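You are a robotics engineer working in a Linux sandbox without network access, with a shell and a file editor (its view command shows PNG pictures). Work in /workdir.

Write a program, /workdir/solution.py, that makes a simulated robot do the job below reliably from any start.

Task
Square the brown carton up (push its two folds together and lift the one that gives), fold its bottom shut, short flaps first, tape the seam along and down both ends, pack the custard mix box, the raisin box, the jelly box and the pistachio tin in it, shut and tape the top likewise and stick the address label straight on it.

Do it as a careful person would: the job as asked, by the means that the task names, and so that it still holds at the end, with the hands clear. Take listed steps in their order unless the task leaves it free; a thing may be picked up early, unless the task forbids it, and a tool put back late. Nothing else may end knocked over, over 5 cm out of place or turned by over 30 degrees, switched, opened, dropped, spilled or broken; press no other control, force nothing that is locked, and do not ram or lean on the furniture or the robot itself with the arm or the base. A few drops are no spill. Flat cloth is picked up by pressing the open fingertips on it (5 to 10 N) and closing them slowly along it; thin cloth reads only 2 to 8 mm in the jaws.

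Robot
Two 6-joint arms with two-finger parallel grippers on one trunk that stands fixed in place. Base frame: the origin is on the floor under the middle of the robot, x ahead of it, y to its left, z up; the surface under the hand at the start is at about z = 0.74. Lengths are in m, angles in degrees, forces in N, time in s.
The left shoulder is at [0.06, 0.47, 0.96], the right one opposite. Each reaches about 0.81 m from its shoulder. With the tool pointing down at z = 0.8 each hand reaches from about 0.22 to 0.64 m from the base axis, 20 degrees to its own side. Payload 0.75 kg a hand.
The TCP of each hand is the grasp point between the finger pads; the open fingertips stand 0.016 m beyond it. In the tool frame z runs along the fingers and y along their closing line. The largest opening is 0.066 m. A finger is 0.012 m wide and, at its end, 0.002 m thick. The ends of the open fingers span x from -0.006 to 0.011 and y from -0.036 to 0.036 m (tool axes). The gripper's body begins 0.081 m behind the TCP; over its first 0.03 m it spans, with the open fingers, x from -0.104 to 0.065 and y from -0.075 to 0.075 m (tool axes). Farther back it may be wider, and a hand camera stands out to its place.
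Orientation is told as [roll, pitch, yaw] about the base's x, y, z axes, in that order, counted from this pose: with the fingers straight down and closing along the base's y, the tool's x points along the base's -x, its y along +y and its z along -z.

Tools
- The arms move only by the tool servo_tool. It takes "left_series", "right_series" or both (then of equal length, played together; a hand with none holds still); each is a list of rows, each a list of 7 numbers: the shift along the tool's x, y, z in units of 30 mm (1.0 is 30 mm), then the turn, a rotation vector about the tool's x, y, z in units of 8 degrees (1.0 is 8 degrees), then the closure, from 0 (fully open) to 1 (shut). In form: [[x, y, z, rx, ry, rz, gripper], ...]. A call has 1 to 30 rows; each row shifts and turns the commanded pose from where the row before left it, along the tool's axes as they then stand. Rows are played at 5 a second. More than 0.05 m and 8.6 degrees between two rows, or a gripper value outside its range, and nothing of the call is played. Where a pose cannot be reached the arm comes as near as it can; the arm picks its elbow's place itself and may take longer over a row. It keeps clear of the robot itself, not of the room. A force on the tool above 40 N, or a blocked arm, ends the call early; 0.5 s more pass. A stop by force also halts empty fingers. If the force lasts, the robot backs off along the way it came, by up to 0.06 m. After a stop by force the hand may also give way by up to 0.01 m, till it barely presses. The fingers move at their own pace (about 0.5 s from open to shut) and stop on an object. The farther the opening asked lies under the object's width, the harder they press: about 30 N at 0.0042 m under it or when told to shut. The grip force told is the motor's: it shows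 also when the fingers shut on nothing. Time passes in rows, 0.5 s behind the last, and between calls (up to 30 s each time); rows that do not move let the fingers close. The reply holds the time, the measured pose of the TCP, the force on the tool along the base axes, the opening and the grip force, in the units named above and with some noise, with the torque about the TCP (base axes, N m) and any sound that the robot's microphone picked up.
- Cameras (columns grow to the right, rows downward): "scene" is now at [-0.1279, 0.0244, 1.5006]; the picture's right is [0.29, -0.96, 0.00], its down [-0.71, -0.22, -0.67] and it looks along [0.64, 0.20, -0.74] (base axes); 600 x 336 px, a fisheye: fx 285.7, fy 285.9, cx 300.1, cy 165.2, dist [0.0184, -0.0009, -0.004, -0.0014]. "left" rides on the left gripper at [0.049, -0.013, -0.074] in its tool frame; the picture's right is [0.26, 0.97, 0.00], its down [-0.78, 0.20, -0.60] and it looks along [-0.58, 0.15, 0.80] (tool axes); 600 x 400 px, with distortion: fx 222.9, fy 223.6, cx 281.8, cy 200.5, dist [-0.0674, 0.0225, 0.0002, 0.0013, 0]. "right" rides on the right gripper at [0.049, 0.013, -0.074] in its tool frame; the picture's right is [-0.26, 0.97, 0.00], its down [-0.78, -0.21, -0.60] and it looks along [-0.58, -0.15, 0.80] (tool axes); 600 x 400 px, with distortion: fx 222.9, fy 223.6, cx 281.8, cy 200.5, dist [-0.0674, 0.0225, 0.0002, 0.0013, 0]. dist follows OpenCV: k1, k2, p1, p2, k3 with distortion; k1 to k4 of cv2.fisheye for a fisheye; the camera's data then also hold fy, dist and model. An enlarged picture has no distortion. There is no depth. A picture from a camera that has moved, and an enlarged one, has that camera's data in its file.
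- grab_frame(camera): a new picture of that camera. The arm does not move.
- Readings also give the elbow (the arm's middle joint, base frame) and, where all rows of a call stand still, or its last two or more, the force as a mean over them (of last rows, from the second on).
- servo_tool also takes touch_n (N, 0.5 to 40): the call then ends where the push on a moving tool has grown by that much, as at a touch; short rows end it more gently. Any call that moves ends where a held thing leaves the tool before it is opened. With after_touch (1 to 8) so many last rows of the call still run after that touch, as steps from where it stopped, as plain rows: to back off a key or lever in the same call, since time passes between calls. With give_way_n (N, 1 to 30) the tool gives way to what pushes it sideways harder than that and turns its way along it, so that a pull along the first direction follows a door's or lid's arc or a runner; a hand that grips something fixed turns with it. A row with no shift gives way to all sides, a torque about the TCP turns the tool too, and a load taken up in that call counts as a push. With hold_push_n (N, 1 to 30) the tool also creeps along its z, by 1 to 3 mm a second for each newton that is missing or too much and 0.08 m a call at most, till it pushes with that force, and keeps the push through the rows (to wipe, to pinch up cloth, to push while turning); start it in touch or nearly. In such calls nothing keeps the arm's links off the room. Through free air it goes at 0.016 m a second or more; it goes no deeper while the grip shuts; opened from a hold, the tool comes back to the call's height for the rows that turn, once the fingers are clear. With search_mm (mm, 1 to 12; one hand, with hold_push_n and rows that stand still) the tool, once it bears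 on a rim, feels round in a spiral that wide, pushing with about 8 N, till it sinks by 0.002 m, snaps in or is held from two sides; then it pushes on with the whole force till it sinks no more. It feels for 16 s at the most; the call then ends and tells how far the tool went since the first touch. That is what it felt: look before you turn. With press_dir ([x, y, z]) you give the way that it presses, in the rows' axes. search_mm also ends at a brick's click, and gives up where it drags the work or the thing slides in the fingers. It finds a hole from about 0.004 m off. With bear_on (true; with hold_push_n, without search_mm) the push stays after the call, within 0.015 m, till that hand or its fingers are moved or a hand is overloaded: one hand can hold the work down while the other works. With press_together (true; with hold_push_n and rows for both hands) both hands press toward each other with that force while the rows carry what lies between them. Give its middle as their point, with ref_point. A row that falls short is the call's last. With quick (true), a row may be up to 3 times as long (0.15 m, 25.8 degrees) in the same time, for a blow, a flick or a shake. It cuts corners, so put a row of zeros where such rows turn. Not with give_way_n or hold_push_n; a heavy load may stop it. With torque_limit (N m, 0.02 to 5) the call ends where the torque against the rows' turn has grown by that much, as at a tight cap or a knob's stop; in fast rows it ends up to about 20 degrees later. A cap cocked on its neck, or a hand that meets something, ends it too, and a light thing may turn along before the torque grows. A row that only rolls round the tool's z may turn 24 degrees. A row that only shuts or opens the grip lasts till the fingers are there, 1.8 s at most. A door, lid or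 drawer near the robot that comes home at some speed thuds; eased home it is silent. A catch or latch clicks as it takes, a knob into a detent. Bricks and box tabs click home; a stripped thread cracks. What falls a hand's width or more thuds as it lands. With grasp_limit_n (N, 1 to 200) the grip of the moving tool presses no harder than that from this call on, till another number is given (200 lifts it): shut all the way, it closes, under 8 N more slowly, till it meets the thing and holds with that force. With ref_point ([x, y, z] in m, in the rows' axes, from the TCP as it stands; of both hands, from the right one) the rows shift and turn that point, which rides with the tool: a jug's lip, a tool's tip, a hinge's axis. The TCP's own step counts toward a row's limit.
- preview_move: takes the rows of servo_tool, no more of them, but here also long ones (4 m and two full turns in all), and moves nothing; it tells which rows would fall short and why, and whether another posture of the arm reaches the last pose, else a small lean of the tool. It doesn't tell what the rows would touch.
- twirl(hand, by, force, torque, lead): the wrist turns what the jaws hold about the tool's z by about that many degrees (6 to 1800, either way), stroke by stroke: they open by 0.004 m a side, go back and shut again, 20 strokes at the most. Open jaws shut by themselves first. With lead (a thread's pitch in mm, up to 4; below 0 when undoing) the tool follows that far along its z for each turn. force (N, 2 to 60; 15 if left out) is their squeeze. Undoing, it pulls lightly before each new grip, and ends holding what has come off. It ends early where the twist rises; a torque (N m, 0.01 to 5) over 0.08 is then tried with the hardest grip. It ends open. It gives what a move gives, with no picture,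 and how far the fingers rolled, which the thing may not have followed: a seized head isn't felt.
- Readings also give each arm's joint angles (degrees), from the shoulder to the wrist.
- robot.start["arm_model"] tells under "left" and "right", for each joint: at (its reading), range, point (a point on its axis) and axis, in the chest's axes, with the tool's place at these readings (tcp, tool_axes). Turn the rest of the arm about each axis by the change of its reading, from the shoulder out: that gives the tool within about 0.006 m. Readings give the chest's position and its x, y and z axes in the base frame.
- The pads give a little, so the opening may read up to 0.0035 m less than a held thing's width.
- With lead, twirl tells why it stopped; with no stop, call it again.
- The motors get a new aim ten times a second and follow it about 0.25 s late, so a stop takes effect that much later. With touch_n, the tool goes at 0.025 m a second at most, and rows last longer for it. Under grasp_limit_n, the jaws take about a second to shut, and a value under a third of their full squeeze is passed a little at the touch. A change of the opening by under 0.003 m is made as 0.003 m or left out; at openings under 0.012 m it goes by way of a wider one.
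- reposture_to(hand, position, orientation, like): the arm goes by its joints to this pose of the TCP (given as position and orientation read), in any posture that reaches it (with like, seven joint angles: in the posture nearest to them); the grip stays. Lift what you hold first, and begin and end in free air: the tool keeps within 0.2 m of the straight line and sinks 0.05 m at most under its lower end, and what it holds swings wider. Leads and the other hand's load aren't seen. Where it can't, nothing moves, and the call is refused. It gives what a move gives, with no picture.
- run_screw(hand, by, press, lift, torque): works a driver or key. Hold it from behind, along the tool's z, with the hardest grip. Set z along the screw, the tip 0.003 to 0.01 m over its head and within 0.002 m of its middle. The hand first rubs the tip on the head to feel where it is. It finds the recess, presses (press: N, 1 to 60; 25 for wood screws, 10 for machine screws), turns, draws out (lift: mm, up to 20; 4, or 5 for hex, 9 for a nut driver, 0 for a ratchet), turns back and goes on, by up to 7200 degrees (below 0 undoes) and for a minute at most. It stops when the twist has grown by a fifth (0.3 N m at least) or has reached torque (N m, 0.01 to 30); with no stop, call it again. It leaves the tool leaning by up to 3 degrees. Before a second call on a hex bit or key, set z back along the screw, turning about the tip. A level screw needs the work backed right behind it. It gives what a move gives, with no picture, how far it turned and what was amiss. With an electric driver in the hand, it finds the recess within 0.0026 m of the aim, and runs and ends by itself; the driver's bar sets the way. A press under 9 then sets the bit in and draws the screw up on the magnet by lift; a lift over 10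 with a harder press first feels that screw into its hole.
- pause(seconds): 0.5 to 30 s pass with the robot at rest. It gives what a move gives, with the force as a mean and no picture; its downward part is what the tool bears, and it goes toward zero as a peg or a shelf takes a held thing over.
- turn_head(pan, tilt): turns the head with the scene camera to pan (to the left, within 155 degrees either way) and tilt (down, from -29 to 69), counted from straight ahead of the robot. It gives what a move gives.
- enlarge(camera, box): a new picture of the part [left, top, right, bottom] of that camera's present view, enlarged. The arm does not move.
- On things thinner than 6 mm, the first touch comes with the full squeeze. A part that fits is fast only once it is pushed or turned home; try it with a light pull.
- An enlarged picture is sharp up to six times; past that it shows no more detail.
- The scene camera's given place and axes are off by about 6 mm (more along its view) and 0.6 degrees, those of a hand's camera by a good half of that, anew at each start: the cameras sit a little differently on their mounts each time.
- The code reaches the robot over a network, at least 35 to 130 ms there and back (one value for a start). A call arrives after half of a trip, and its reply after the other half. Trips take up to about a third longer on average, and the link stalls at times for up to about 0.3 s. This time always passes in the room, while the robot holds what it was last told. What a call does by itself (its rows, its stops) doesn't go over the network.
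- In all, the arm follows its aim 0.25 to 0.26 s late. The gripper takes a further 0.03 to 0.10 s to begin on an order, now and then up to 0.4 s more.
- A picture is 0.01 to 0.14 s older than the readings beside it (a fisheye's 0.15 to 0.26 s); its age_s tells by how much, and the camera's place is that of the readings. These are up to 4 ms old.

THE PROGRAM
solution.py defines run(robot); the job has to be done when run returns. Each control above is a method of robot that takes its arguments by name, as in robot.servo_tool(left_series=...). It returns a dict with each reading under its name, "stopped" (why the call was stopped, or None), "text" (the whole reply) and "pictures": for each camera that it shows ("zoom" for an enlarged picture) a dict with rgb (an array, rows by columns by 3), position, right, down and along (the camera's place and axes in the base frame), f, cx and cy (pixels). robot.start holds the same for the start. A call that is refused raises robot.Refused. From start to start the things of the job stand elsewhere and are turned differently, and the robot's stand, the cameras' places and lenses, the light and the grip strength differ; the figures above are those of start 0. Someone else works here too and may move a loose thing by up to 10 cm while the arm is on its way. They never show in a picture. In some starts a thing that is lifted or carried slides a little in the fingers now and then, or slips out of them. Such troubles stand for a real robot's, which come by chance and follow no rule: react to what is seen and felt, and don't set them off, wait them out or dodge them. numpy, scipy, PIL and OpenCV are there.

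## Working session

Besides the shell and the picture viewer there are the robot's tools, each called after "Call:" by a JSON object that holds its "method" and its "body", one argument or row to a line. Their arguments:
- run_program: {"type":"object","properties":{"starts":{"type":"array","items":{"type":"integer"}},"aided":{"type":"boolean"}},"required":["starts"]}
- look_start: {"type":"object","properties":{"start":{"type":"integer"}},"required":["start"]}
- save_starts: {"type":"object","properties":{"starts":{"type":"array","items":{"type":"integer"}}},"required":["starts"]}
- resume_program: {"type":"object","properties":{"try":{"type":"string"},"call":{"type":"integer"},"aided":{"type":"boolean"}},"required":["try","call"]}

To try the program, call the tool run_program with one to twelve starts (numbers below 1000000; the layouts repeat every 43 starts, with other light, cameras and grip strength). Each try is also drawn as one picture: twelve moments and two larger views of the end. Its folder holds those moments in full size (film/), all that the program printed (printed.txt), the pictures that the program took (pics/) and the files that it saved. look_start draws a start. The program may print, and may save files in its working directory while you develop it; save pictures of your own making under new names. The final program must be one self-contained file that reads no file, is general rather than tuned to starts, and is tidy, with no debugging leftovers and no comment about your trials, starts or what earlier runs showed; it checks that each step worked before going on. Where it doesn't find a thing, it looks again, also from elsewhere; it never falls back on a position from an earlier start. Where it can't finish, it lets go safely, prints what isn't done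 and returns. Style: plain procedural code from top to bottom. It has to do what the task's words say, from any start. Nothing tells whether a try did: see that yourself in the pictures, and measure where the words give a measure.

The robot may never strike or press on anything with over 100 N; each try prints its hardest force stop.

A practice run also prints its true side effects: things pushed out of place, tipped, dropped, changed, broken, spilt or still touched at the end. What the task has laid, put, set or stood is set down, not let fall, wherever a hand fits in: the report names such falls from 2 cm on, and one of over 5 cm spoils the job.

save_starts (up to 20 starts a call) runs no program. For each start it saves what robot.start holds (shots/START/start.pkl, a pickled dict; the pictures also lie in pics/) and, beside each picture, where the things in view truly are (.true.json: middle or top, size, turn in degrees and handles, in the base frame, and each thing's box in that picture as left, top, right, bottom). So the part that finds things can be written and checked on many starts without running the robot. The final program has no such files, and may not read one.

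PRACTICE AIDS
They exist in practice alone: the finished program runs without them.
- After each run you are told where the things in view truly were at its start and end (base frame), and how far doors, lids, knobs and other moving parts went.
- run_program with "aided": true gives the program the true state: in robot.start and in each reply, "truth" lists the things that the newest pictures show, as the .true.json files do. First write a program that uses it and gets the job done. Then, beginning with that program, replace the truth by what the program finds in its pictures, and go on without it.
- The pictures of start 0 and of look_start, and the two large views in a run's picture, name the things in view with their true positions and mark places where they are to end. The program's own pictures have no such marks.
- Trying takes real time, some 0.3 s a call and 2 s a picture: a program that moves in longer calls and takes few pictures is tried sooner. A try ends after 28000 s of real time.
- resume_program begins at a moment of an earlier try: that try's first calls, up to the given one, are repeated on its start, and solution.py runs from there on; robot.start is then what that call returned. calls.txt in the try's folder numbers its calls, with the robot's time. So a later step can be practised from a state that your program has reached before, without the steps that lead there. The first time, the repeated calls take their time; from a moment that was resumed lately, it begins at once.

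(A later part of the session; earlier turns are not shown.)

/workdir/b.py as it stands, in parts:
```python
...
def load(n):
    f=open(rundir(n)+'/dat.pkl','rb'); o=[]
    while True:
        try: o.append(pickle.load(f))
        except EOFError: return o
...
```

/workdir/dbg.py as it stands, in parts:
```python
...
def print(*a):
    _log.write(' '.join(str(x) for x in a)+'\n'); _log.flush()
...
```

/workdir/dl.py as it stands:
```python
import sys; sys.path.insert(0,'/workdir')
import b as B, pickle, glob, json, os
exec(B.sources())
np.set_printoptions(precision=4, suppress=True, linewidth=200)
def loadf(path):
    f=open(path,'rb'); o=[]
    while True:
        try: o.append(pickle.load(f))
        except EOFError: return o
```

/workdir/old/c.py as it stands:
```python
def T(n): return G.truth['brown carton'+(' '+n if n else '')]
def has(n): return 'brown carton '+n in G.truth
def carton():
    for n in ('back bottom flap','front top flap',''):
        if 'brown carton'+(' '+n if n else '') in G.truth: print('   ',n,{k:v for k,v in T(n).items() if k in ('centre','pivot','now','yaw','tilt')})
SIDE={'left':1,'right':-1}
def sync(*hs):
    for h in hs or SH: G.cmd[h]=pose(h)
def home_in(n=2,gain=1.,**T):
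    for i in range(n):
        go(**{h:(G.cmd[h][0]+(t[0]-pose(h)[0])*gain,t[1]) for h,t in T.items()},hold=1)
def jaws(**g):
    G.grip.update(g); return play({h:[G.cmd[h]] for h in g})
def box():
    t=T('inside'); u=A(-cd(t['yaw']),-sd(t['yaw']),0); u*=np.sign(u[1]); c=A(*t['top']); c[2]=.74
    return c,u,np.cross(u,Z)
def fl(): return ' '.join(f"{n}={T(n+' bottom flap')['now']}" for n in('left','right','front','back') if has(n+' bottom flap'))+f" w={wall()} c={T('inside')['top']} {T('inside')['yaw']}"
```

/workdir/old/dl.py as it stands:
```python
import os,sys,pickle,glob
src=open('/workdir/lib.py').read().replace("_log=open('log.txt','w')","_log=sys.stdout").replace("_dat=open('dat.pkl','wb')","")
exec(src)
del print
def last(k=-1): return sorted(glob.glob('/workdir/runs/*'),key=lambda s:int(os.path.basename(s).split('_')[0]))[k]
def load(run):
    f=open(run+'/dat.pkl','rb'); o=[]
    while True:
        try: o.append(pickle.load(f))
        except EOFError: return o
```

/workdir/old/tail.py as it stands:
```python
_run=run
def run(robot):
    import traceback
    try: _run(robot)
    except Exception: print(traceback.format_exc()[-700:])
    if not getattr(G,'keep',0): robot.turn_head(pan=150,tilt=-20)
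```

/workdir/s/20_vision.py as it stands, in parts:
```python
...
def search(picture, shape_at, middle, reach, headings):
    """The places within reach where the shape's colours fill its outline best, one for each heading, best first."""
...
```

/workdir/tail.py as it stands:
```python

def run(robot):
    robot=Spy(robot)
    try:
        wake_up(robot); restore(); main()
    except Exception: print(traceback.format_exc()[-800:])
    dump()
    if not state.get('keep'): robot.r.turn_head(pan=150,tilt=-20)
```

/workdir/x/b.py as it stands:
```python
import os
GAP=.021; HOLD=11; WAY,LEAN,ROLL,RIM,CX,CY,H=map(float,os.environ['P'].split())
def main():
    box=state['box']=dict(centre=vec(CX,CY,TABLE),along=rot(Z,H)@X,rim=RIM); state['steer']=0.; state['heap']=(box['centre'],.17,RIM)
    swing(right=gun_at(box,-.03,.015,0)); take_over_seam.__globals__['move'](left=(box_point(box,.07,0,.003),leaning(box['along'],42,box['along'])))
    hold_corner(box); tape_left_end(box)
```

```bash
cd /workdir && sed -n 66,76p runs/089_start4/log.txt | cut -c1-200; sed -n 35,45p runs/089_start16/log.txt | cut -c1-200; cat rd.py; python3 rd.py 089_start4 140 152; cat x/c.py | head -60; cat start0/pics/000_scene.true.json 2>/dev/null | head -c 100; grep -n "wall\|fold" runs/089_start4/*.txt | grep -v log.txt | head -20 | cut -c1-400
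```

```text
[140] sq 98 3 w=96.2 span=250 |l 359,-136,4 e5,4,-5 F3,0,-4 |r 364,-335,155 e0,-3,0 F0,-5,-1
[154] seen 10 scene 278,-235 [127.3   5.2   0.   -1.9  -2.3  -1. ] 0.25 53
[157] seen 11 scene 278,-235 [127.4   5.2   0.   -1.6  -2.   -1. ] 0.25 54
[160] seen 12 right 267,-257 [92.1  1.6 -3.6  0.  -5.4  0. ] 0.69 105
[165] seen 13 left 308,-221 [93.9 10.5  0.  -5.2 -2.8  0. ] 0.44 83
TROUBLE [167] square the carton up: the carton is not to be seen find:655<find_carton:840<open_carton:1738<attempt:1826
[180] seen 14 scene 444,-243 [95.] 0.23 70
[183] seen 15 scene 444,-243 [95.1] 0.23 69
[186] seen 16 right 412,-223 [49.4] 0.20 38
[191] seen 17 left 398,-378 [2.4] 0.66 132
ink [0.0467 0.0072]
[81] sq 98 3 w=56.9 span=250 |l 399,-35,5 e-1,2,-4 F-1,3,0 |r 389,-235,155 e2,-6,0 F-4,-7,3
[95] seen 8 scene 288,-111 [125.7 -10.9   0.    6.8   3.4  -2.1] 0.11 24
[98] seen 9 scene 289,-111 [125.8 -10.7   0.    6.5   3.8  -2.2] 0.13 27
[101] seen 10 right 331,-133 [81.3 -2.7  1.2  0.   2.3  0. ] 0.41 64
[106] seen 11 left 314,-60 [98.3 -6.6  0.  10.3 14.   0. ] 0.26 52
TROUBLE [108] square the carton up: the carton is not to be seen find:655<find_carton:840<open_carton:1738<attempt:1826
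[121] seen 12 scene 436,-91 [85.3] 0.31 94
[124] seen 13 scene 436,-91 [85.3] 0.30 92
[127] seen 14 right 400,-82 [81.3] 0.48 89
[132] seen 15 left 406,-130 [92.3] 0.23 39
TROUBLE [134] square the carton up: the carton is not to be seen find:655<find_thing:745<find_flat:871<lay_ready:942<open_carton:1733
import sys,pickle,glob,numpy as np
from dl import *
def recs(run):
    f=open(glob.glob(f'/workdir/runs/{run}')[0]+'/dat.pkl','rb'); o={}
    while True:
        try: x=pickle.load(f); o[x[0]]=x
        except EOFError: return o
if __name__=='__main__':
    R=recs(sys.argv[1])
    for c in range(int(sys.argv[2]),int(sys.argv[3])+1):
        _,A,r,T,K=R[c]; arms.update(A); state['reply']=r; s=f'{c} t={r["time_s"]:.0f}'
        for h in (sys.argv[4:] or HANDS):
            p=read_pose(h)[0]; f=lambda v:','.join(str(int(round(x))) for x in v)
            s+=f' |{h[0]} {f((p-Z*TABLE)*1000)} e{f((p-A[h]["aim"][0])*1000)} F{f(read_force(h))} q{f(told_joints(h))} g{read_gap(h)*1000:.0f}'
        print(s,r.get('heard',''),(r.get('stopped') or '')[:40])
140 t=262 |l 359,-136,4 e5,4,-5 F3,0,-4 q59,60,64,53,23,14 g0 |r 364,-335,155 e0,-3,0 F0,-5,-1 q5,2,124,36,58,-19 g0  
141 t=263 |l 362,-135,4 e8,5,-5 F3,2,-4 q58,60,64,53,23,14 g0 |r 364,-333,154 e0,-6,2 F-1,-7,6 q15,1,121,17,56,3 g0  
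142 t=267 |l 343,57,252 e1,1,-2 F0,-2,-2 q51,16,82,12,64,47 g0 |r 361,-325,154 e-3,2,2 F0,-1,0 q16,1,121,17,56,3 g0  
143 t=268 |l 344,57,253 e1,1,-1 F1,-1,-2 q51,16,82,12,64,47 g0 |r 358,-301,141 e-5,1,-4 F-3,-1,0 q21,4,120,17,54,7 g0  
144 t=270 |l 344,57,254 e1,1,0 F2,-2,-2 q51,16,82,12,64,47 g0 |r 357,-273,128 e-4,1,-3 F-3,-2,0 q25,6,119,18,51,10 g0  
145 t=272 |l 344,57,254 e1,1,0 F1,-2,-2 q51,16,82,12,64,47 g0 |r 356,-248,109 e-4,1,-3 F-1,-1,1 q29,10,118,19,47,13 g0  
146 t=282 |l 345,57,258 e2,1,4 F1,-2,0 q51,16,81,12,64,47 g0 |r 357,-248,109 e-3,1,-3 F-1,-1,1 q29,10,118,19,47,13 g0  
147 t=284 |l 345,57,258 e2,1,4 F1,-2,0 q51,16,81,12,64,47 g0 |r 358,-278,133 e-3,0,0 F3,2,-1 q24,5,119,18,52,10 g0  
148 t=286 |l 345,57,258 e2,1,4 F1,-1,0 q51,16,81,12,64,47 g0 |r 361,-313,149 e-3,2,0 F4,2,-1 q18,2,120,18,56,4 g0  
149 t=287 |l 345,57,258 e2,1,4 F1,-1,0 q51,16,81,12,64,47 g0 |r 363,-333,154 e-2,1,1 F4,1,-2 q14,1,121,18,57,1 g0  
150 t=289 |l 345,57,259 e2,1,5 F1,-2,-1 q51,16,81,12,64,47 g0 |r 363,-334,184 e-1,1,1 F2,0,-2 q14,-2,118,17,63,3 g0  
151 t=290 |l 345,57,259 e3,1,5 F2,-1,-1 q51,16,81,12,64,47 g0 |r 364,-334,283 e-1,1,0 F1,1,-2 q14,-7,104,15,81,9 g0  
152 t=294 |l 329,499,263 e-1,-1,3 F3,1,1 q-5,-16,115,-3,79,-8 g0 |r 300,-640,262 e0,0,2 F3,-2,0 q-36,-12,111,0,80,-35 g0  
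def main():
    place=state['places']['carton']
    middle, along = frame_at(place); ahead=np.cross(along,Z)
    left_fold, right_fold = middle + along * 0.18, middle - along * 0.18
    def left_at(point): return in_reach('left', point, leaning(along, V['lt'], -ahead))
    def right_at(point): return point, leaning(-along, V['rt'], -ahead)
    def rep(t):
        LAST.clear(); brief(f'{t} w={wall()} z={T("right wall")["centre"][2] if has("right wall") else 0} span={np.linalg.norm(read_pose("left")[0]-read_pose("right")[0])*1000:.0f}')
    grab('scene')
    lo=-along*V.get('back',0)
    if 'grip' in V: jaws(left=V['grip'])
    off=-left_at(left_fold)[1][:,1]*np.sign(left_at(left_fold)[1][:,1]@along)*0.033*(1-V.get('grip',1))
    move(left_at(left_fold+off+along*0.012+Z*0.018), right_at(right_fold-along*0.012+Z*0.026))
    move(left_at(left_fold+off+along*0.012+Z*V['lz']), right_at(right_fold-along*0.012+Z*V['rz']), speed=0.008, free=False); rep('low')
    for angle,force in [(0,3),(0,7),(6,7)]+[(6,f) for f in range(9,30,2)]:
        fold = left_fold - along * (LENGTH + WIDTH * cos(angle)) + Z * (V['rz'] + WIDTH * sin(angle))
        move(left_at(left_fold+off+along*0.002+Z*V['lz']), right_at(fold), speed=0.004, push={'left':-along*force-Z*V['down'],'right':unit(left_fold-fold)*force}, free=False); rep(f'{force} {angle}')
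        if wall()>5 or np.linalg.norm(read_pose("left")[0]-read_pose("right")[0])<.32+ -0.03*('grip' in V): break
    shot(left_fold,30,'scene'); grab('left')
```

```bash
cd /workdir && python3 - <<'E'
import b,pickle
for r in ('089_start4','089_start16'):
    d=b.load(r)
    print(r)
    for x in d:
        if (r.endswith('4') and 138<=x[0]<=156) or (r.endswith('16') and 74<=x[0]<=95):
            TR=x[3]; w=[ (n,t['now']) for n,t in TR.items() if 'wall' in n]
            rp=x[2]
            print(x[0],w,TR['brown carton inside']['top'] if 'brown carton inside' in TR else '', [round(v*1000) for v in rp['right_position']],[round(v) for v in rp['right_force']],[round(v*1000) for v in rp['left_position']],[round(v) for v in rp['left_force']])
d=b.load('089_start4')
for n,t in d[70][3].items():
    if 'carton' in n: print(n,t)
E
```

```text
089_start4
138 [('brown carton left wall', 76.2), ('brown carton back wall', 103.8), ('brown carton right wall', 2.0)] [0.311, -0.249, 0.821] [367, -400, 902] [4, -3, -1] [345, -133, 752] [4, -5, -6]
139 [('brown carton left wall', 92.4), ('brown carton back wall', 87.6), ('brown carton right wall', 2.0)] [0.31, -0.254, 0.823] [365, -363, 908] [4, -2, -1] [344, -137, 754] [1, 0, 0]
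140 [('brown carton left wall', 96.2), ('brown carton back wall', 83.8), ('brown carton right wall', 2.0)] [0.314, -0.247, 0.821] [366, -344, 908] [0, -5, -1] [351, -131, 752] [3, 0, -4]
141 [('brown carton left wall', 96.9), ('brown carton back wall', 83.1), ('brown carton right wall', 2.0)] [0.316, -0.246, 0.821] [366, -338, 909] [-1, -7, 6] [354, -129, 752] [3, 2, -4]
142 [('brown carton left wall', 45.8), ('brown carton back wall', 134.2), ('brown carton right wall', 2.0)] [0.305, -0.163, 0.818] [363, -330, 909] [0, -1, 0] [344, 56, 1006] [0, -2, -2]
143 [('brown carton left wall', 43.4), ('brown carton back wall', 136.6), ('brown carton right wall', 2.0)] [0.305, -0.163, 0.818] [360, -306, 896] [-3, -1, 0] [344, 56, 1007] [1, -1, -2]
144 [('brown carton left wall', 43.4), ('brown carton back wall', 136.6), ('brown carton right wall', 2.0)] [0.305, -0.163, 0.818] [359, -278, 883] [-3, -2, 0] [345, 57, 1007] [2, -2, -2]
145 [('brown carton left wall', 42.1), ('brown carton back wall', 137.9), ('brown carton right wall', 2.0)] [0.305, -0.159, 0.818] [358, -253, 864] [-1, -1, 1] [345, 56, 1008] [1, -2, -2]
146 [('brown carton left wall', 42.1), ('brown carton back wall', 137.9), ('brown carton right wall', 2.0)] [0.305, -0.159, 0.818] [358, -253, 864] [-1, -1, 1] [346, 56, 1011] [1, -2, 0]
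147 [('brown carton left wall', 42.1), ('brown carton back wall', 137.9), ('brown carton right wall', 2.0)] [0.305, -0.159, 0.818] [360, -283, 888] [3, 2, -1] [346, 56, 1012] [1, -2, 0]
148 [('brown carton left wall', 42.1), ('brown carton back wall', 137.9), ('brown carton right wall', 2.0)] [0.305, -0.159, 0.818] [363, -318, 904] [4, 2, -1] [346, 56, 1012] [1, -1, 0]
149 [('brown carton left wall', 42.1), ('brown carton back wall', 137.9), ('brown carton right wall', 2.0)] [0.305, -0.159, 0.818] [364, -338, 909] [4, 1, -2] [346, 56, 1012] [1, -1, 0]
150 [('brown carton left wall', 42.1), ('brown carton back wall', 137.9), ('brown carton right wall', 2.0)] [0.305, -0.159, 0.818] [365, -339, 939] [2, 0, -2] [346, 57, 1012] [1, -2, -1]
151 [('brown carton left wall', 42.1), ('brown carton back wall', 137.9), ('brown carton right wall', 2.0)] [0.305, -0.159, 0.818] [365, -339, 1038] [1, 1, -2] [346, 57, 1013] [2, -1, -1]
152 [('brown carton left wall', 42.1), ('brown carton back wall', 137.9), ('brown carton right wall', 2.0)] [0.305, -0.159, 0.818] [299, -641, 1017] [3, -2, 0] [336, 502, 1020] [3, 1, 1]
153 [('brown carton left wall', 42.1), ('brown carton back wall', 137.9), ('brown carton right wall', 2.0)] [0.305, -0.159, 0.818] [299, -641, 1017] [3, -2, 0] [336, 502, 1020] [3, 1, 1]
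154 [('brown carton left wall', 42.1), ('brown carton back wall', 137.9), ('brown carton right wall', 2.0)] [0.305, -0.159, 0.818] [299, -641, 1017] [3, -2, 0] [336, 502, 1020] [3, 1, 1]
155 [('brown carton left wall', 42.1), ('brown carton back wall', 137.9), ('brown carton right wall', 2.0)] [0.305, -0.159, 0.818] [297, -641, 1012] [-2, 2, -1] [337, 502, 1015] [-3, -1, -2]
156 [('brown carton left wall', 42.1), ('brown carton back wall', 137.9), ('brown carton right wall', 2.0)] [0.305, -0.159, 0.818] [297, -641, 1012] [-2, 2, -1] [337, 502, 1015] [-3, -1, -2]
089_start16
74 [('brown carton left wall', 23.4), ('brown carton back wall', 156.6), ('brown carton right wall', 23.4)] [0.345, -0.049, 0.818] [375, -303, 811] [-2, -14, 0] [399, 64, 754] [-4, 21, 10]
75 [('brown carton left wall', 35.5), ('brown carton back wall', 144.5), ('brown carton right wall', 35.5)] [0.345, -0.051, 0.819] [376, -290, 838] [0, -10, 2] [399, 63, 754] [-3, 16, -1]
76 [('brown carton left wall', 54.7), ('brown carton back wall', 125.3), ('brown carton right wall', 54.7)] [0.338, -0.074, 0.823] [373, -276, 865] [-2, -3, -1] [390, 42, 758] [-2, 7, 0]
77 [('brown carton left wall', 58.0), ('brown carton back wall', 122.0), ('brown carton right wall', 58.0)] [0.339, -0.1, 0.828] [374, -294, 879] [2, -2, -2] [391, 14, 759] [-3, 7, 0]
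78 [('brown carton left wall', 40.8), ('brown carton back wall', 139.2), ('brown carton right wall', 40.8)] [0.335, -0.108, 0.85] [372, -303, 889] [4, 0, -2] [384, -15, 761] [-4, 6, 1]
79 [('brown carton left wall', 38.4), ('brown carton back wall', 141.6), ('brown carton right wall', 38.4)] [0.337, -0.109, 0.856] [373, -292, 899] [0, -2, -3] [385, -27, 759] [0, 1, 0]
80 [('brown carton left wall', 41.8), ('brown carton back wall', 138.2), ('brown carton right wall', 41.8)] [0.34, -0.095, 0.863] [378, -258, 909] [-2, -1, -2] [386, -28, 757] [-1, 2, 1]
81 [('brown carton left wall', 56.9), ('brown carton back wall', 123.1), ('brown carton right wall', 56.9)] [0.344, -0.094, 0.86] [382, -242, 906] [-4, -7, 3] [390, -23, 755] [-1, 3, 0]
82 [('brown carton left wall', 71.8), ('brown carton back wall', 108.2), ('brown carton right wall', 71.8)] [0.346, -0.1, 0.856] [383, -237, 898] [-5, -8, 3] [392, -21, 755] [1, 5, 0]
83 [('brown carton left wall', 19.9), ('brown carton back wall', 160.1), ('brown carton right wall', 19.9)] [0.346, -0.01, 0.818] [379, -231, 897] [-2, -2, 0] [407, 171, 1004] [0, 0, -2]
84 [('brown carton left wall', 19.9), ('brown carton back wall', 160.1), ('brown carton right wall', 19.9)] [0.346, -0.01, 0.818] [383, -206, 894] [-3, -3, 1] [407, 170, 1005] [0, -1, -3]
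85 [('brown carton left wall', 19.9), ('brown carton back wall', 160.1), ('brown carton right wall', 19.9)] [0.346, -0.01, 0.818] [384, -179, 880] [-2, -3, 0] [407, 171, 1006] [2, -1, -2]
86 [('brown carton left wall', 19.9), ('brown carton back wall', 160.1), ('brown carton right wall', 19.9)] [0.346, -0.01, 0.818] [386, -153, 860] [-4, -4, 0] [407, 171, 1006] [1, 0, -2]
87 [('brown carton left wall', 19.9), ('brown carton back wall', 160.1), ('brown carton right wall', 19.9)] [0.346, -0.01, 0.818] [387, -152, 860] [-2, -2, 2] [408, 171, 1008] [3, -2, 0]
88 [('brown carton left wall', 19.9), ('brown carton back wall', 160.1), ('brown carton right wall', 19.9)] [0.346, -0.01, 0.818] [387, -182, 886] [4, 2, -2] [408, 171, 1008] [2, -2, 0]
89 [('brown carton left wall', 19.9), ('brown carton back wall', 160.1), ('brown carton right wall', 19.9)] [0.346, -0.01, 0.818] [383, -217, 902] [4, 3, -2] [408, 171, 1008] [2, -1, 0]
90 [('brown carton left wall', 19.9), ('brown carton back wall', 160.1), ('brown carton right wall', 19.9)] [0.346, -0.01, 0.818] [382, -239, 906] [5, 2, -2] [408, 171, 1009] [2, -2, -1]
91 [('brown carton left wall', 19.9), ('brown carton back wall', 160.1), ('brown carton right wall', 19.9)] [0.346, -0.01, 0.818] [383, -240, 936] [0, 0, -3] [408, 171, 1009] [1, -2, 0]
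92 [('brown carton left wall', 19.9), ('brown carton back wall', 160.1), ('brown carton right wall', 19.9)] [0.346, -0.01, 0.818] [382, -237, 1035] [0, 0, -2] [408, 171, 1009] [3, -1, -1]
93 [('brown carton left wall', 19.9), ('brown carton back wall', 160.1), ('brown carton right wall', 19.9)] [0.346, -0.01, 0.818] [296, -637, 1009] [4, -2, 1] [320, 498, 1014] [3, 0, 1]
94 [('brown carton left wall', 19.9), ('brown carton back wall', 160.1), ('brown carton right wall', 19.9)] [0.346, -0.01, 0.818] [296, -637, 1009] [4, -2, 1] [320, 498, 1014] [3, 0, 1]
95 [('brown carton left wall', 19.9), ('brown carton back wall', 160.1), ('brown carton right wall', 19.9)] [0.346, -0.01, 0.818] [296, -637, 1009] [4, -2, 1] [320, 498, 1014] [3, 0, 1]
brown carton {'name': 'brown carton', 'centre': [0.361, -0.163, 0.742], 'size': [0.21, 0.106, 0.004], 'yaw': -87.0, 'tilt': 0, 'foot_top_z': [0.74, 0.743]}
brown carton inside {'name': 'brown carton inside', 'top': [0.314, -0.165, 0.818], 'size': [0.198, 0.138], 'yaw': -87.0}
brown carton left bottom flap {'name': 'brown carton left bottom flap', 'centre': [0.272, -0.137, 0.748], 'handles': [[0.244, -0.162, 0.749]], 'moves': 'turns', 'axis': [0.05, -1.0, 0.03], 'pivot': [0.31, -0.135, 0.748], 'now': 0.0, 'shut_open': [90.0, 0.0]}
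brown carton front bottom flap {'name': 'brown carton front bottom flap', 'centre': [0.27, -0.167, 0.742], 'handles': [[0.239, -0.135, 0.742]], 'moves': 'turns', 'axis': [-0.05, 1.0, 0.0], 'pivot': [0.308, -0.166, 0.742], 'now': 0.0, 'shut_open': [90.0, 0.0]}
brown carton left wall {'name': 'brown carton left wall', 'centre': [0.36, -0.133, 0.748], 'moves': 'turns', 'axis': [-1.0, -0.05, 0.0], 'pivot': [0.363, -0.208, 0.749], 'now': 2.0, 'shut_open': [90.0, 0.0]}
brown carton left top flap {'name': 'brown carton left top flap', 'centre': [0.447, -0.129, 0.748], 'handles': [[0.477, -0.128, 0.748]], 'moves': 'turns', 'axis': [-0.05, 1.0, -0.03], 'pivot': [0.409, -0.131, 0.748], 'now': 0.0, 'shut_open': [90.0, 0.0]}
brown carton front top flap {'name': 'brown carton front top flap', 'centre': [0.452, -0.159, 0.742], 'handles': [[0.482, -0.158, 0.742]], 'moves': 'turns', 'axis': [0.05, -1.0, 0.0], 'pivot': [0.414, -0.161, 0.742], 'now': 0.0, 'shut_open': [90.0, 0.0]}
brown carton back bottom flap {'name': 'brown carton back bottom flap', 'centre': [0.277, -0.317, 0.751], 'handles': [[0.248, -0.352, 0.751]], 'moves': 'turns', 'axis': [0.05, -1.0, 0.0], 'pivot': [0.315, -0.315, 0.751], 'now': 0.0, 'shut_open': [90.0, 0.0]}
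brown carton back wall {'name': 'brown carton back wall', 'centre': [0.368, -0.313, 0.751], 'moves': 'turns', 'axis': [-1.0, -0.05, 0.0], 'pivot': [0.373, -0.418, 0.749], 'now': 178.0, 'shut_open': [90.0, 0.0]}
brown carton back top flap {'name': 'brown carton back top flap', 'centre': [0.459, -0.309, 0.751], 'handles': [[0.489, -0.307, 0.751]], 'moves': 'turns', 'axis': [-0.05, 1.0, 0.0], 'pivot': [0.421, -0.31, 0.751], 'now': 0.0, 'shut_open': [90.0, 0.0]}
brown carton right bottom flap {'name': 'brown carton right bottom flap', 'centre': [0.282, -0.347, 0.744], 'handles': [[0.251, -0.324, 0.744]], 'moves': 'turns', 'axis': [-0.05, 1.0, -0.03], 'pivot': [0.32, -0.345, 0.744], 'now': -0.0, 'shut_open': [90.0, 0.0]}
brown carton right wall {'name': 'brown carton right wall', 'centre': [0.422, -0.313, 0.744], 'moves': 'turns', 'axis': [-0.99, -0.1, 0.0], 'pivot': [0.414, -0.238, 0.743], 'now': 2.0, 'shut_open': [90.0, 0.0]}
brown carton right top flap {'name': 'brown carton right top flap', 'centre': [0.509, -0.304, 0.744], 'handles': [[0.539, -0.301, 0.744]], 'moves': 'turns', 'axis': [0.1, -0.99, 0.03], 'pivot': [0.471, -0.308, 0.744], 'now': -0.0, 'shut_open': [90.0, 0.0]}
```

```bash
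cd /workdir && ls runs | sed -n '/^07[5-9]/,$p' | tr '\n' ' '; for d in runs/08[0-5]*; do if grep -q '^V=' $d/solution.py; then echo "== $d $(grep '^V=' $d/solution.py)"; grep -E '^\[' $d/log.txt | tail -4 | cut -c1-150; fi; done; for s in 6 7 8 10 11 12 13 14 18; do echo "=== $s"; grep -E 'sq ' runs/089_start$s/log.txt | awk '{printf "%s/%s:%s,%s ", $3,$4,substr($5,3),substr($6,6)}'; echo; done
```

```text
075_start19 076_start19 077_start14 077_start17 077_start18 077_start4 077_start8 078_start0 078_start10 078_start14 078_start15 078_start17 078_start18 078_start3 078_start7 079_start3 080_start0 080_start1 080_start14 080_start15 080_start17 080_start5 080_start7 080_start9 081_start14 082_start1 082_start14 082_start15 082_start3 082_start4 082_start6 082_start7 082_start8 083_start3 084_start3 085_start6 086_start6 087_start6 088_start14 089_start10 089_start11 089_start12 089_start13 089_start14 089_start16 089_start18 089_start3 089_start4 089_start6 089_start7 089_start8 == runs/083_start3 V=dict(lt=22,rt=35,lz=.001,rz=.005,down=5)
[5] 7 0 w=2.0 z=0.744 span=362 |l 367,-36,3 e2,3,2 F-4,15,10 |r 383,-398,7 e2,2,2 F4,-8,0
[6] 7 6 w=2.0 z=0.744 span=362 |l 367,-36,3 e2,2,2 F-4,14,11 |r 382,-398,22 e1,1,1 F3,-7,-4
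[7] 9 6 w=2.2 z=0.744 span=362 |l 368,-37,3 e3,1,2 F-2,13,10 |r 382,-398,23 e1,1,2 F4,-13,-1
[8] 11 6 w=6.3 z=0.744 span=362 |l 368,-37,3 e3,1,2 F-2,17,10 |r 381,-398,24 e0,1,3 F3,-12,-1
== runs/084_start3 V=dict(lt=38,rt=35,lz=.002,rz=.005,down=5)
=== 6
0/3:2.0,362 0/14:2.0,361 9/14:11.1,360 20/11:22.2,356 30/9:33.4,349 45/6:50.0,332 54/4:59.1,320 62/4:65.8,309 75/3:76.8,289 90/3:91.4,261 98/3:96.8,250 
=== 7
0/3:2.0,362 0/14:2.0,361 9/14:2.0,361 20/11:2.0,361 30/9:2.0,362 0/3:2.0,361 0/17:2.0,360 9/17:2.0,360 20/14:2.0,360 30/12:2.0,360 0/3:2.0,362 0/20:2.1,361 9/20:12.4,359 20/17:23.3,355 30/15:34.1,347 45/6:47.9,334 54/4:57.4,321 62/4:65.4,309 75/3:77.0,288 90/3:91.3,260 98/3:95.2,252 
=== 8
0/3:2.0,362 0/14:2.0,362 9/14:9.8,361 20/11:21.6,357 30/9:32.7,349 45/6:48.5,334 54/4:57.5,323 62/4:66.0,309 75/3:77.3,288 90/3:91.5,260 98/3:96.5,250 
=== 10
0/3:2.0,361 0/14:2.0,361 9/14:11.9,359 20/11:23.2,354 30/9:34.4,346 45/6:50.8,329 54/4:60.0,317 62/4:68.2,304 75/3:78.6,284 90/3:92.3,257 98/3:96.6,248 
=== 11
0/3:2.0,362 0/14:2.0,361 9/14:11.7,360 20/11:22.3,356 30/9:33.3,349 45/6:48.5,334 54/4:58.7,320 62/4:66.8,307 75/3:75.5,292 90/3:91.1,261 98/3:95.3,253 
=== 12
0/3:2.0,361 0/14:2.0,361 9/14:11.5,360 20/11:22.3,356 30/9:32.4,349 45/6:49.5,332 54/4:59.1,319 62/4:66.9,307 75/3:76.9,288 90/3:91.3,260 98/3:96.7,249 
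=== 13
0/3:2.0,361 0/14:2.3,360 9/14:12.0,359 20/11:23.6,354 30/9:33.5,347 45/6:50.5,330 54/4:59.8,317 62/4:67.6,305 75/3:78.5,285 90/3:91.8,259 98/3:96.9,248 
=== 14
0/3:2.0,366 0/14:2.0,365 9/14:2.0,365 20/11:2.0,366 30/9:2.0,366 0/3:2.0,364 0/17:2.0,364 9/17:2.0,364 20/14:2.0,365 30/12:2.0,365 0/3:2.0,365 0/20:2.2,365 9/20:12.2,363 20/17:22.9,359 30/15:34.2,352 45/6:49.5,337 54/4:58.5,325 62/4:65.6,314 75/3:79.0,290 90/3:93.7,261 98/3:99.1,251 
=== 18
0/3:2.0,363 0/14:2.0,363 9/14:11.4,361 20/11:22.6,357 30/9:33.0,350 45/6:49.3,334 54/4:59.0,321 62/4:67.0,308 75/3:77.1,289 90/3:91.5,261 98/3:97.4,249 
```

```bash
cd /workdir && grep -n -E 'TROUBLE|== ' runs/089_start14/log.txt | cut -c1-170; awk '/== 2/{f=1} f' runs/089_start14/log.txt | sed -n 28,100p | cut -c1-130
```

```text
1:== 0 find the things [0] t=0.0
15:== 1 square the carton up [50] t=101.4
66:== 2 shut and tape the bottom [150] t=276.0
147:TROUBLE [275] shut and tape the bottom: the tape does not stick to the end of the carton lay_on_end:1392<tape_left_end:1419<shut_and_tape:1756<attempt:1826
213:TROUBLE [386] shut and tape the bottom: the tape does not stick to the end of the carton lay_on_end:1392<tape_left_end:1419<shut_and_tape:1756<attempt:1826
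279:TROUBLE [496] shut and tape the bottom: the tape does not stick to the end of the carton lay_on_end:1392<tape_left_end:1419<shut_and_tape:1756<attempt:1826
345:TROUBLE [606] shut and tape the bottom: the tape does not stick to the end of the carton lay_on_end:1392<tape_left_end:1419<shut_and_tape:1756<attempt:1826
[200] l=90 r=90 f=90 b=90 w=90.8 c=385,-213,916 -56 |r 389,-211,185 e3,0,2 F1,-2,24
[208] seen 16 scene 380,-207 [124.3  -2.4] 0.60 96
[210] seen 17 right 406,-470 [31.7] 0.81 91
  lies [-0.1 -0.4] 0.83 81
[215] gun 0.022 13.0 |l 343,-147,185 e-2,1,1 F-3,4,22 |r 381,-504,9 e-1,2,-1 F0,-1,4
[218] gun 0.022 20.7 |r 377,-513,164 e-4,-7,-1 F0,0,-8
[223] seen 18 scene 855,43996 [-0.4  0.   0.  -0. ] 0.51 88
[223] seen 19 right 855,43996 [-0.4  0.   0.  -0. ] 0.51 88
[223] hang true=-208,-13,28 dR=0,0,0 c=381,-213
[227] -0.124 -0.044  -124,0,-43 g22.0 true=-124,-6,-47 dR=-2,-1,0 c=381,-213
[228] -0.122 -0.044 rip -119,-1,-40 g22.0 true=-120,-6,-49 dR=-1,-1,1 c=381,-214
[229] -0.122 -0.022  -114,-3,-18 g23.2 true=-120,-5,-40 dR=-1,0,5 c=381,-214
[230] -0.124 -0.022  -121,1,-18 g23.2 true=-128,-2,-38 dR=-1,0,5 c=381,-214
[231] -0.122 -0.022  -114,0,-19 g23.2 true=-121,-2,-42 dR=-2,0,6 c=381,-214
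[232] -0.122 0 rip -112,-2,3 g23.2 true=-122,-9,-23 dR=-3,-1,7 c=381,-214
[233] -0.124 0  -121,0,5 g23.2 true=-129,-4,-20 dR=-3,0,7 c=381,-214
[234] -0.122 0  -112,1,4 g23.2 true=-120,-2,-20 dR=-2,0,6 c=381,-214
[235] -0.118 0.016 rip -100,1,28 g23.2 true=-113,-3,8 dR=-3,0,6 c=381,-214
[236] -0.1 0.026  -94,0,35 g22.3 true=-105,2,24 dR=1,1,4 c=381,-214
[237] -0.096 0.024  -88,1,35 g22.3 true=-98,-10,27 dR=-7,-2,3 c=381,-214
[238] -0.096 0.015 rip -87,-7,18 g22.0 true=-89,-1,14 dR=7,0,0 c=381,-214
[239] -0.062 0.015 rip -59,-5,18 g22.0 true=-59,-11,15 dR=-1,-1,0 c=381,-214
[240] -0.03 0.015 rip -28,-3,17 g22.0 true=-28,-11,15 dR=-4,-1,0 c=381,-214
[245] 0.01 0.015 rip, rip 11,1,17 g22.0 true=11,-5,15 dR=-2,-1,0 c=381,-214
[246] 0.045 0.015 rip 45,0,17 g22.0 true=46,-6,15 dR=-1,-1,0 c=381,-214
[247] 0.08 0.015 rip 84,1,16 g22.0 true=83,-5,15 dR=-2,-1,0 c=381,-214
[248] 0.092 0.015 rip 104,4,15 g22.0 true=103,-5,15 dR=-2,-2,0 c=381,-214
[249] 0.106 0.012  121,3,7 g22.0 true=121,-3,6 dR=-2,-1,0 c=381,-214
[250] 0.122 0  132,3,-2 g22.0 true=131,-4,-2 dR=-1,-1,0 c=381,-214
[251] 0.126 -0.008  132,3,-6 g22.0 true=132,-6,-5 dR=-2,-2,0 c=381,-214
[252] 0.124 -0.008  127,1,-8 g22.0 true=128,-6,-8 dR=-1,-1,0 c=381,-214
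[253] 0.122 -0.008  114,3,-6 g22.9 true=123,-12,-16 dR=1,-4,-4 c=381,-214
[254] 0.122 -0.025  110,2,-17 g22.9 true=122,-18,-29 dR=3,-6,-4 c=381,-214
[255] 0.124 -0.025  131,-1,-21 g22.9 true=142,-22,-33 dR=3,-7,-5 c=381,-214
[256] 0.122 -0.025  107,2,-20 g22.9 true=123,-19,-35 dR=4,-7,-5 c=383,-214
[257] 0.122 -0.042  107,2,-34 g22.9 true=121,-20,-47 dR=4,-7,-5 c=383,-214
[258] 0.124 -0.042  132,-2,-37 g22.9 true=147,-22,-52 dR=3,-7,-5 c=383,-214
[259] 0.122 -0.042  106,2,-35 g23.2 true=123,-20,-50 dR=4,-8,-5 c=384,-215
[260] 0.124 -0.008  129,-3,-7 g23.2 true=146,-23,-21 dR=4,-7,-5 c=384,-215
[261] 0.122 -0.008  101,1,-1 g23.2 true=124,-23,-18 dR=6,-9,-6 c=387,-215
[262] 0.122 -0.025  105,1,-15 g23.2 true=131,-25,-33 dR=5,-10,-7 c=387,-215
[263] 0.124 -0.025  129,-2,-20 g23.2 true=152,-25,-38 dR=5,-9,-6 c=387,-215
[264] 0.122 -0.025  98,2,-17 g22.6 true=127,-41,-34 dR=7,-14,-6 c=389,-215
[265] 0.122 -0.042  105,1,-34 g22.6 true=131,-41,-50 dR=7,-14,-5 c=389,-215
[266] 0.124 -0.042  131,-1,-38 g22.6 true=156,-43,-55 dR=7,-14,-5 c=389,-215
[267] 0.122 -0.042  96,1,-33 g22.6 true=125,-42,-49 dR=7,-14,-5 c=390,-215
[268] 0.124 -0.008  129,-3,-9 g22.6 true=155,-43,-25 dR=7,-14,-5 c=390,-215
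[269] 0.122 -0.008  92,3,1 g22.6 true=126,-37,-16 dR=7,-14,-6 c=394,-216
[270] 0.122 -0.025  105,1,-16 g22.6 true=138,-40,-32 dR=7,-15,-5 c=394,-216
[271] 0.124 -0.025  130,-3,-22 g22.6 true=163,-40,-39 dR=7,-14,-5 c=394,-216
[272] 0.122 -0.025  90,2,-15 g22.6 true=127,-39,-32 dR=7,-14,-6 c=397,-216
[273] 0.122 -0.042 snap 105,0,-32 g22.6 true=141,-40,-48 dR=7,-14,-5 c=397,-216
[274] 0.124 -0.042  130,-2,-38 g22.6 true=166,-38,-57 dR=8,-14,-6 c=397,-216
[275] 0.122 -0.042  89,1,-30 g22.6 true=126,-41,-46 dR=7,-14,-5 c=398,-216
TROUBLE [275] shut and tape the bottom: the tape does not stick to the end of the carton lay_on_end:1392<tape_left_end:1419<shut_a
[291] seen 20 scene 400,-212 [131.6   0.5] 0.82 166
[293] seen 21 scene 400,-211 [131.8   0.3  76.7  78.   82.3  81.1] 0.74 203
[295] seen 22 scene 400,-212 [131.6   0.5] 0.82 166
  lies [0.5 0.1] 0.74 114
[301] l=90 r=90 f=90 b=90 w=90.7 c=392,-217,917 -48 |l 383,-109,146 e3,1,0 F-4,8,1 |r 406,-315,146 e-1,-3,0 F6,-2,-1
[302] l=90 r=90 f=90 b=90 w=90.7 c=387,-216,916 -50 |l 381,-108,146 e3,2,0 F-4,7,3 |r 396,-315,146 e0,-2,0 F4,-3,0
[303] l=90 r=90 f=90 b=90 w=90.7 c=381,-215,917 -52 |l 380,-107,146 e3,2,0 F-3,7,1 |r 385,-315,146 e-1,-2,0 F4,-3,-2
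[304] l=90 r=90 f=90 b=90 w=90.7 c=375,-215,916 -55 |l 378,-106,146 e4,2,0 F-5,10,2 |r 375,-314,145 e-1,-2,-1 F3,-3,-1
[309] seen 23 scene 372,-209 [126.2  -0. ] 0.85 169
[311] seen 24 scene 372,-209 [126.2  -0. ] 0.84 166
[313] seen 25 scene 372,-209 [126.1  -0. ] 0.84 168
[313] stands l=90 r=90 f=90 b=90 w=90.7 c=371,-215,916 -54 |l 329,499,264 e-1,-1,4 F4,1,0 |r 300,-639,261 e0,1,1 F2,-1,-2
[321] seen 26 scene 372,-210 [126.2  -0.7] 0.76 118
[323] seen 27 right 419,-461 [32.1] 0.88 106
  lies [-0.5 -0.8] 0.79 71
[327] gun 0.022 12.9 |l 335,-150,184 e4,3,0 F1,-1,22 |r 394,-496,9 e0,1,-1 F1,0,4
[330] gun 0.022 20.7 |r 391,-497,164 e-3,-1,-1 F1,-1,-8
[335] seen 28 scene 906,43992 [-0.5  0.   0.  -0. ] 0.51 86
```

```bash
cd /workdir && grep -E '\] 0\.1[0-9]* ' runs/088_start14/log.txt | cut -c1-110; for s in 3 6 7 8 10 11 12 13 18; do echo "== $s $(grep -m2 '] gun ' runs/089_start$s/log.txt | tail -1 | cut -d' ' -f3,4)"; grep -E '\] 0\.12[246] ' runs/089_start$s/log.txt | python3 -c "
import sys,re
for l in sys.stdin:
    m=re.search(r'\] (\S+) (\S+) (.*?) (\S+) g(\S+) true=(\S+) dR=(\S+)',l)
    if m.group(2)=='0': print('\n  ',end='')
    if m.group(1)=='0.122': print(m.group(3).replace('rip','R').replace(', ','').replace('snap','S') or '-',m.group(6).split(',',1)[1],'y'+m.group(7).split(',')[1],'z'+m.group(7).split(',')[2],end=' | ')
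"; echo; done
```

```text
[30] 0.106 0.012  123,3,4 g21.7 true=122,-4,5 dR=-1,-1,1 c=381,-216
[31] 0.122 0  134,3,-5 g21.7 true=132,-5,-3 dR=-1,-1,1 c=381,-216
[32] 0.126 -0.008  134,4,-7 g21.7 true=134,-3,-7 dR=0,-1,0 c=381,-216
[33] 0.124 -0.008  130,1,-9 g21.7 true=130,-6,-9 dR=-1,-1,0 c=381,-216
[34] 0.122 -0.008 rip 117,1,-7 g22.3 true=121,-7,-13 dR=-1,-1,-2 c=381,-216
[35] 0.122 -0.025  116,1,-19 g22.3 true=121,-7,-26 dR=-1,-1,-3 c=381,-216
[36] 0.124 -0.025  131,-1,-23 g22.3 true=137,-8,-32 dR=-1,-1,-3 c=381,-216
[37] 0.122 -0.025 rip 113,2,-24 g22.6 true=122,-1,-36 dR=-1,0,-4 c=382,-217
[38] 0.122 -0.042  113,1,-36 g22.6 true=121,-3,-47 dR=-1,-1,-4 c=382,-217
[39] 0.124 -0.042  130,-3,-40 g22.6 true=140,-7,-52 dR=-1,0,-5 c=382,-216
[40] 0.122 -0.042 rip 111,2,-39 g22.6 true=122,-3,-52 dR=-2,0,-5 c=384,-217
[41] 0.122 -0.046  108,0,-40 g22.6 true=121,-5,-51 dR=-1,0,-5 c=384,-217
[42] 0.122 -0.046  107,-1,-39 g22.6 true=121,-6,-47 dR=-1,0,-4 c=384,-217
[43] 0.122 -0.046 snap 108,-2,-38 g22.6 true=125,-7,-47 dR=-1,0,-5 c=384,-217
[44] 0.145 -0.042  154,0,-35 g22.6 true=170,-4,-44 dR=-1,0,-5 c=384,-217
== 3 0.0219 24.5

  - -5,-11 y-1 z0 | R -1,-20 y0 z-3 | - -4,-35 y0 z-3 | R -2,-39 y0 z-4 | - -3,-52 y0 z-4 | - 0,-57 y0 z-4 | - -3,-58 y0 z-4 | - -3,-54 y-1 z-4 | S -2,-54 y0 z-5 | 
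  - -1,-16 y0 z-1 | R -3,-26 y0 z-3 | R -5,-38 y-1 z-3 | - -2,-44 y0 z-3 | SR -3,-56 y0 z-4 | - -2,-64 y0 z-4 | 
== 6 0.0219 23.1

  - -5,-5 y-1 z0 | R -6,-18 y-1 z-4 | - -8,-33 y0 z-5 | R -5,-38 y-1 z-5 | - -4,-53 y0 z-5 | - -3,-55 y0 z-5 | - -6,-55 y0 z-6 | - -7,-51 y0 z-5 | S -5,-51 y0 z-6 | 
  - -5,-19 y0 z-2 | R -2,-26 y0 z-3 | - -6,-40 y0 z-4 | R -2,-45 y0 z-6 | - -5,-62 y0 z-5 | SR -5,-66 y0 z-6 | 
== 7 0.0217 32.6

  - -2,-5 y0 z1 | R -4,-11 y0 z0 | R -5,-27 y0 z-1 | - -3,-31 y0 z-1 | R -3,-44 y0 z-1 | - -3,-51 y0 z-1 | - -5,-50 y0 z-2 | - -6,-49 y0 z-2 | S -7,-47 y0 z-1 | 
== 8 0.0218 27.1

  - -5,-1 y-1 z0 | R -8,-16 y0 z-2 | - -7,-30 y0 z-3 | - -3,-35 y0 z-4 | - -2,-52 y0 z-4 | - -4,-55 y0 z-4 | - -3,-19 y0 z-4 | - -2,-32 y1 z-4 | - -1,-35 y0 z-5 | - -1,-51 y0 z-5 | - -3,-55 y0 z-5 | - -2,-21 y0 z-5 | - -2,-35 y0 z-5 | - 2,-36 y0 z-6 | - -2,-52 y0 z-5 | R 1,-53 y0 z-6 | - 1,-55 y0 z-6 | - 0,-52 y0 z-5 | - 1,-49 y0 z-6 | S 2,-51 y0 z-6 | 
  - -7,-20 y0 z-1 | R -5,-27 y0 z-3 | - -7,-41 y0 z-3 | R -6,-44 y0 z-3 | - -6,-59 y0 z-3 | SR -5,-64 y0 z-4 | 
== 10 0.0217 29.4

  - -6,-5 y-1 z0 | R -3,-13 y-1 z-1 | - -2,-24 y-1 z-2 | R -2,-28 y-1 z-2 | - -3,-47 y-1 z-2 | R -1,-50 y-1 z-3 | - -6,-50 y-1 z-3 | - -4,-45 y-1 z-2 | S -3,-46 y0 z-3 | 
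== 11 0.0219 21.6

  R -2,-13 y-1 z-2 | R -4,-26 y-1 z-5 | - -5,-36 y-1 z-5 | R -3,-46 y0 z-6 | - -4,-61 y-1 z-7 | - -3,-62 y-1 z-7 | - -6,-63 y-1 z-7 | - -7,-58 y-1 z-7 | S -6,-56 y-1 z-7 | 
  R 2,-8 y0 z-1 | R -3,-26 y-1 z-7 | R -5,-39 y-1 z-7 | - -2,-43 y-1 z-6 | SR -4,-58 y-1 z-7 | - -1,-58 y0 z-7 | 
== 12 0.0218 32.8

  - 3,-2 y-1 z0 | R -1,-14 y0 z-2 | - -1,-27 y-1 z-2 | R -2,-32 y-1 z-2 | - -2,-46 y-1 z-3 | R 1,-50 y0 z-3 | - -3,-50 y-1 z-3 | - -4,-48 y-1 z-2 | S -4,-47 y0 z-3 | 
  - 1,-3 y-1 z0 | R -3,-10 y0 z-2 | R -5,-25 y-1 z-2 | - -4,-29 y0 z-2 | R -1,-42 y0 z-2 | - -3,-47 y-1 z-2 | - -5,-47 y0 z-2 | - -6,-45 y-1 z-2 | S -6,-43 y0 z-2 | 
== 13 0.0219 32.8

  - -5,-7 y-1 z0 | R -5,-15 y-1 z-1 | - -3,-26 y0 z-1 | R -1,-32 y-1 z-2 | - -4,-47 y0 z-2 | - -1,-49 y0 z-2 | - -6,-50 y-1 z-2 | - -4,-48 y0 z-2 | S -7,-47 y0 z-2 | 
  - -5,-22 y0 z-1 | R -5,-27 y0 z-2 | R -5,-40 y0 z-2 | - -1,-46 y0 z-3 | SR -4,-59 y0 z-3 | - -1,-65 y0 z-4 | 
== 18 0.0218 32.9

  - 0,-7 y-1 z1 | R -2,-13 y-1 z-1 | R -2,-26 y-1 z-1 | - -1,-29 y-1 z-1 | - -1,-40 y0 z-1 | R -3,-48 y-1 z-1 | - -4,-49 y-1 z-2 | - -3,-47 y-1 z-2 | S -4,-46 y0 z-2 | 
  - -6,-21 y-1 z-1 | R -5,-29 y-1 z-2 | R -7,-41 y-1 z-2 | - -6,-44 y-1 z-2 | SR -8,-56 y-1 z-3 | - -6,-64 y-1 z-3 | 
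```

```bash
cd /workdir && for a in 175 241 307; do sed -n "$a,$((a+22))p" runs/089_start14/log.txt | grep -E '\] 0\.1' | head -11 | cut -c1-100; echo; done; python3 rd.py 089_start14 250 256 right; python3 rd.py 088_start14 31 37 right
```

```text
[360] 0.106 0.012 rip 113,1,-3 g23.6 true=93,-13,16 dR=-4,-3,8 c=371,-214
[361] 0.122 0  133,1,-19 g22.3 true=135,-7,-22 dR=0,-2,-2 c=371,-215
[362] 0.126 -0.008  131,1,-23 g22.3 true=133,-8,-29 dR=1,-2,-2 c=371,-215
[363] 0.124 -0.008  128,1,-25 g22.3 true=131,-7,-31 dR=0,-2,-3 c=371,-215
[364] 0.122 -0.008 rip 114,1,-23 g22.9 true=123,-12,-34 dR=2,-4,-5 c=372,-215
[365] 0.122 -0.025  111,0,-34 g23.2 true=123,-20,-49 dR=4,-6,-6 c=372,-215
[366] 0.124 -0.025  127,-2,-37 g23.2 true=139,-22,-51 dR=4,-7,-6 c=372,-215
[367] 0.122 -0.025  108,1,-36 g23.2 true=123,-22,-53 dR=4,-8,-7 c=373,-215
[368] 0.122 -0.042  107,1,-51 g23.2 true=123,-22,-69 dR=6,-8,-7 c=373,-215
[369] 0.124 -0.042  128,-2,-53 g23.2 true=144,-26,-71 dR=6,-8,-7 c=373,-215
[370] 0.122 -0.042  105,1,-53 g23.6 true=123,-22,-71 dR=6,-8,-7 c=375,-216

[470] 0.106 0.012  114,0,-4 g23.2 true=92,-8,17 dR=-3,-1,9 c=372,-214
[471] 0.122 0 rip 132,2,-16 g22.0 true=129,-3,-15 dR=1,-1,0 c=372,-214
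[472] 0.126 -0.008  130,1,-21 g22.0 true=127,-4,-20 dR=-1,-1,1 c=372,-214
[473] 0.124 -0.008  127,1,-23 g22.0 true=124,-4,-22 dR=0,-1,0 c=372,-214
[474] 0.122 -0.008 rip 113,0,-20 g23.6 true=122,-14,-33 dR=3,-4,-5 c=373,-214
[475] 0.122 -0.025  109,0,-31 g23.6 true=122,-23,-47 dR=6,-8,-5 c=373,-214
[476] 0.124 -0.025  127,-3,-36 g23.6 true=142,-27,-53 dR=7,-9,-6 c=373,-214
[477] 0.122 -0.025  106,2,-35 g23.9 true=123,-18,-51 dR=6,-8,-6 c=375,-214
[478] 0.122 -0.042  106,1,-50 g23.9 true=122,-20,-66 dR=7,-8,-6 c=375,-214
[479] 0.124 -0.042  125,-1,-53 g23.9 true=141,-22,-70 dR=6,-9,-6 c=375,-214
[480] 0.122 -0.042  104,1,-51 g23.9 true=125,-20,-68 dR=7,-9,-6 c=378,-215

[580] 0.106 0.012  117,1,-6 g23.2 true=97,-26,17 dR=-8,-7,8 c=371,-215
[581] 0.122 0  134,2,-20 g22.0 true=136,-24,-22 dR=1,-8,-1 c=371,-215
[582] 0.126 -0.008  132,2,-24 g22.0 true=135,-24,-25 dR=1,-8,-1 c=371,-215
[583] 0.124 -0.008  130,2,-26 g22.0 true=131,-25,-27 dR=0,-8,-1 c=371,-215
[584] 0.122 -0.008  110,0,-21 g22.9 true=123,-39,-30 dR=3,-13,-4 c=371,-215
[585] 0.122 -0.025 snap 109,0,-34 g22.6 true=123,-41,-43 dR=4,-13,-4 c=371,-215
[586] 0.124 -0.025  130,-3,-38 g22.9 true=143,-43,-48 dR=4,-13,-4 c=371,-215
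[587] 0.122 -0.025  106,1,-36 g22.9 true=124,-40,-46 dR=5,-14,-4 c=373,-216
[588] 0.122 -0.042  106,1,-51 g22.9 true=125,-40,-62 dR=5,-14,-5 c=373,-216
[589] 0.124 -0.042  130,-1,-55 g22.9 true=147,-43,-66 dR=4,-14,-4 c=373,-216
[590] 0.122 -0.042  104,1,-54 g22.9 true=124,-42,-64 dR=4,-14,-4 c=374,-216

250 t=463 |r 247,20,305 e-4,-3,10 F2,-8,-5 q93,37,62,-72,96,34 g22  
251 t=465 |r 238,34,283 e-2,-3,13 F1,-7,-5 q94,44,57,-76,100,30 g22  
252 t=466 |r 238,31,277 e-2,-3,7 F0,4,-3 q94,44,58,-76,100,30 g22  
253 t=467 |r 250,24,277 e9,-8,8 F-2,12,-5 q93,43,60,-76,100,30 g23  
254 t=468 |r 253,21,266 e13,-10,13 F-2,0,-3 q92,44,61,-76,99,32 g23  
255 t=469 |r 235,31,267 e-4,-2,14 F0,-7,-4 q94,44,60,-76,99,33 g23  
256 t=470 |r 255,21,262 e15,-11,9 F-2,12,-6 q92,44,61,-76,99,31 g23  
31 t=421 |r 250,29,302 e-5,1,5 F0,-8,-5 q92,43,50,-71,102,28 g22  
32 t=423 |r 242,42,281 e-3,1,10 F0,-1,-3 q93,51,43,-76,105,24 g22  
33 t=424 |r 242,40,276 e-3,1,5 F-1,4,-4 q93,51,45,-76,105,24 g22  
34 t=425 |r 252,32,275 e7,-5,4 F-2,11,-5 q92,50,47,-76,105,24 g22 rip 
35 t=426 |r 253,32,263 e8,-5,9 F-1,-1,-2 q92,51,48,-76,105,26 g22  
36 t=427 |r 240,39,263 e-3,1,9 F0,-8,-4 q93,51,47,-76,104,27 g22  
37 t=428 |r 257,30,257 e12,-6,4 F-2,11,-7 q91,51,49,-75,104,26 g23 rip 
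```

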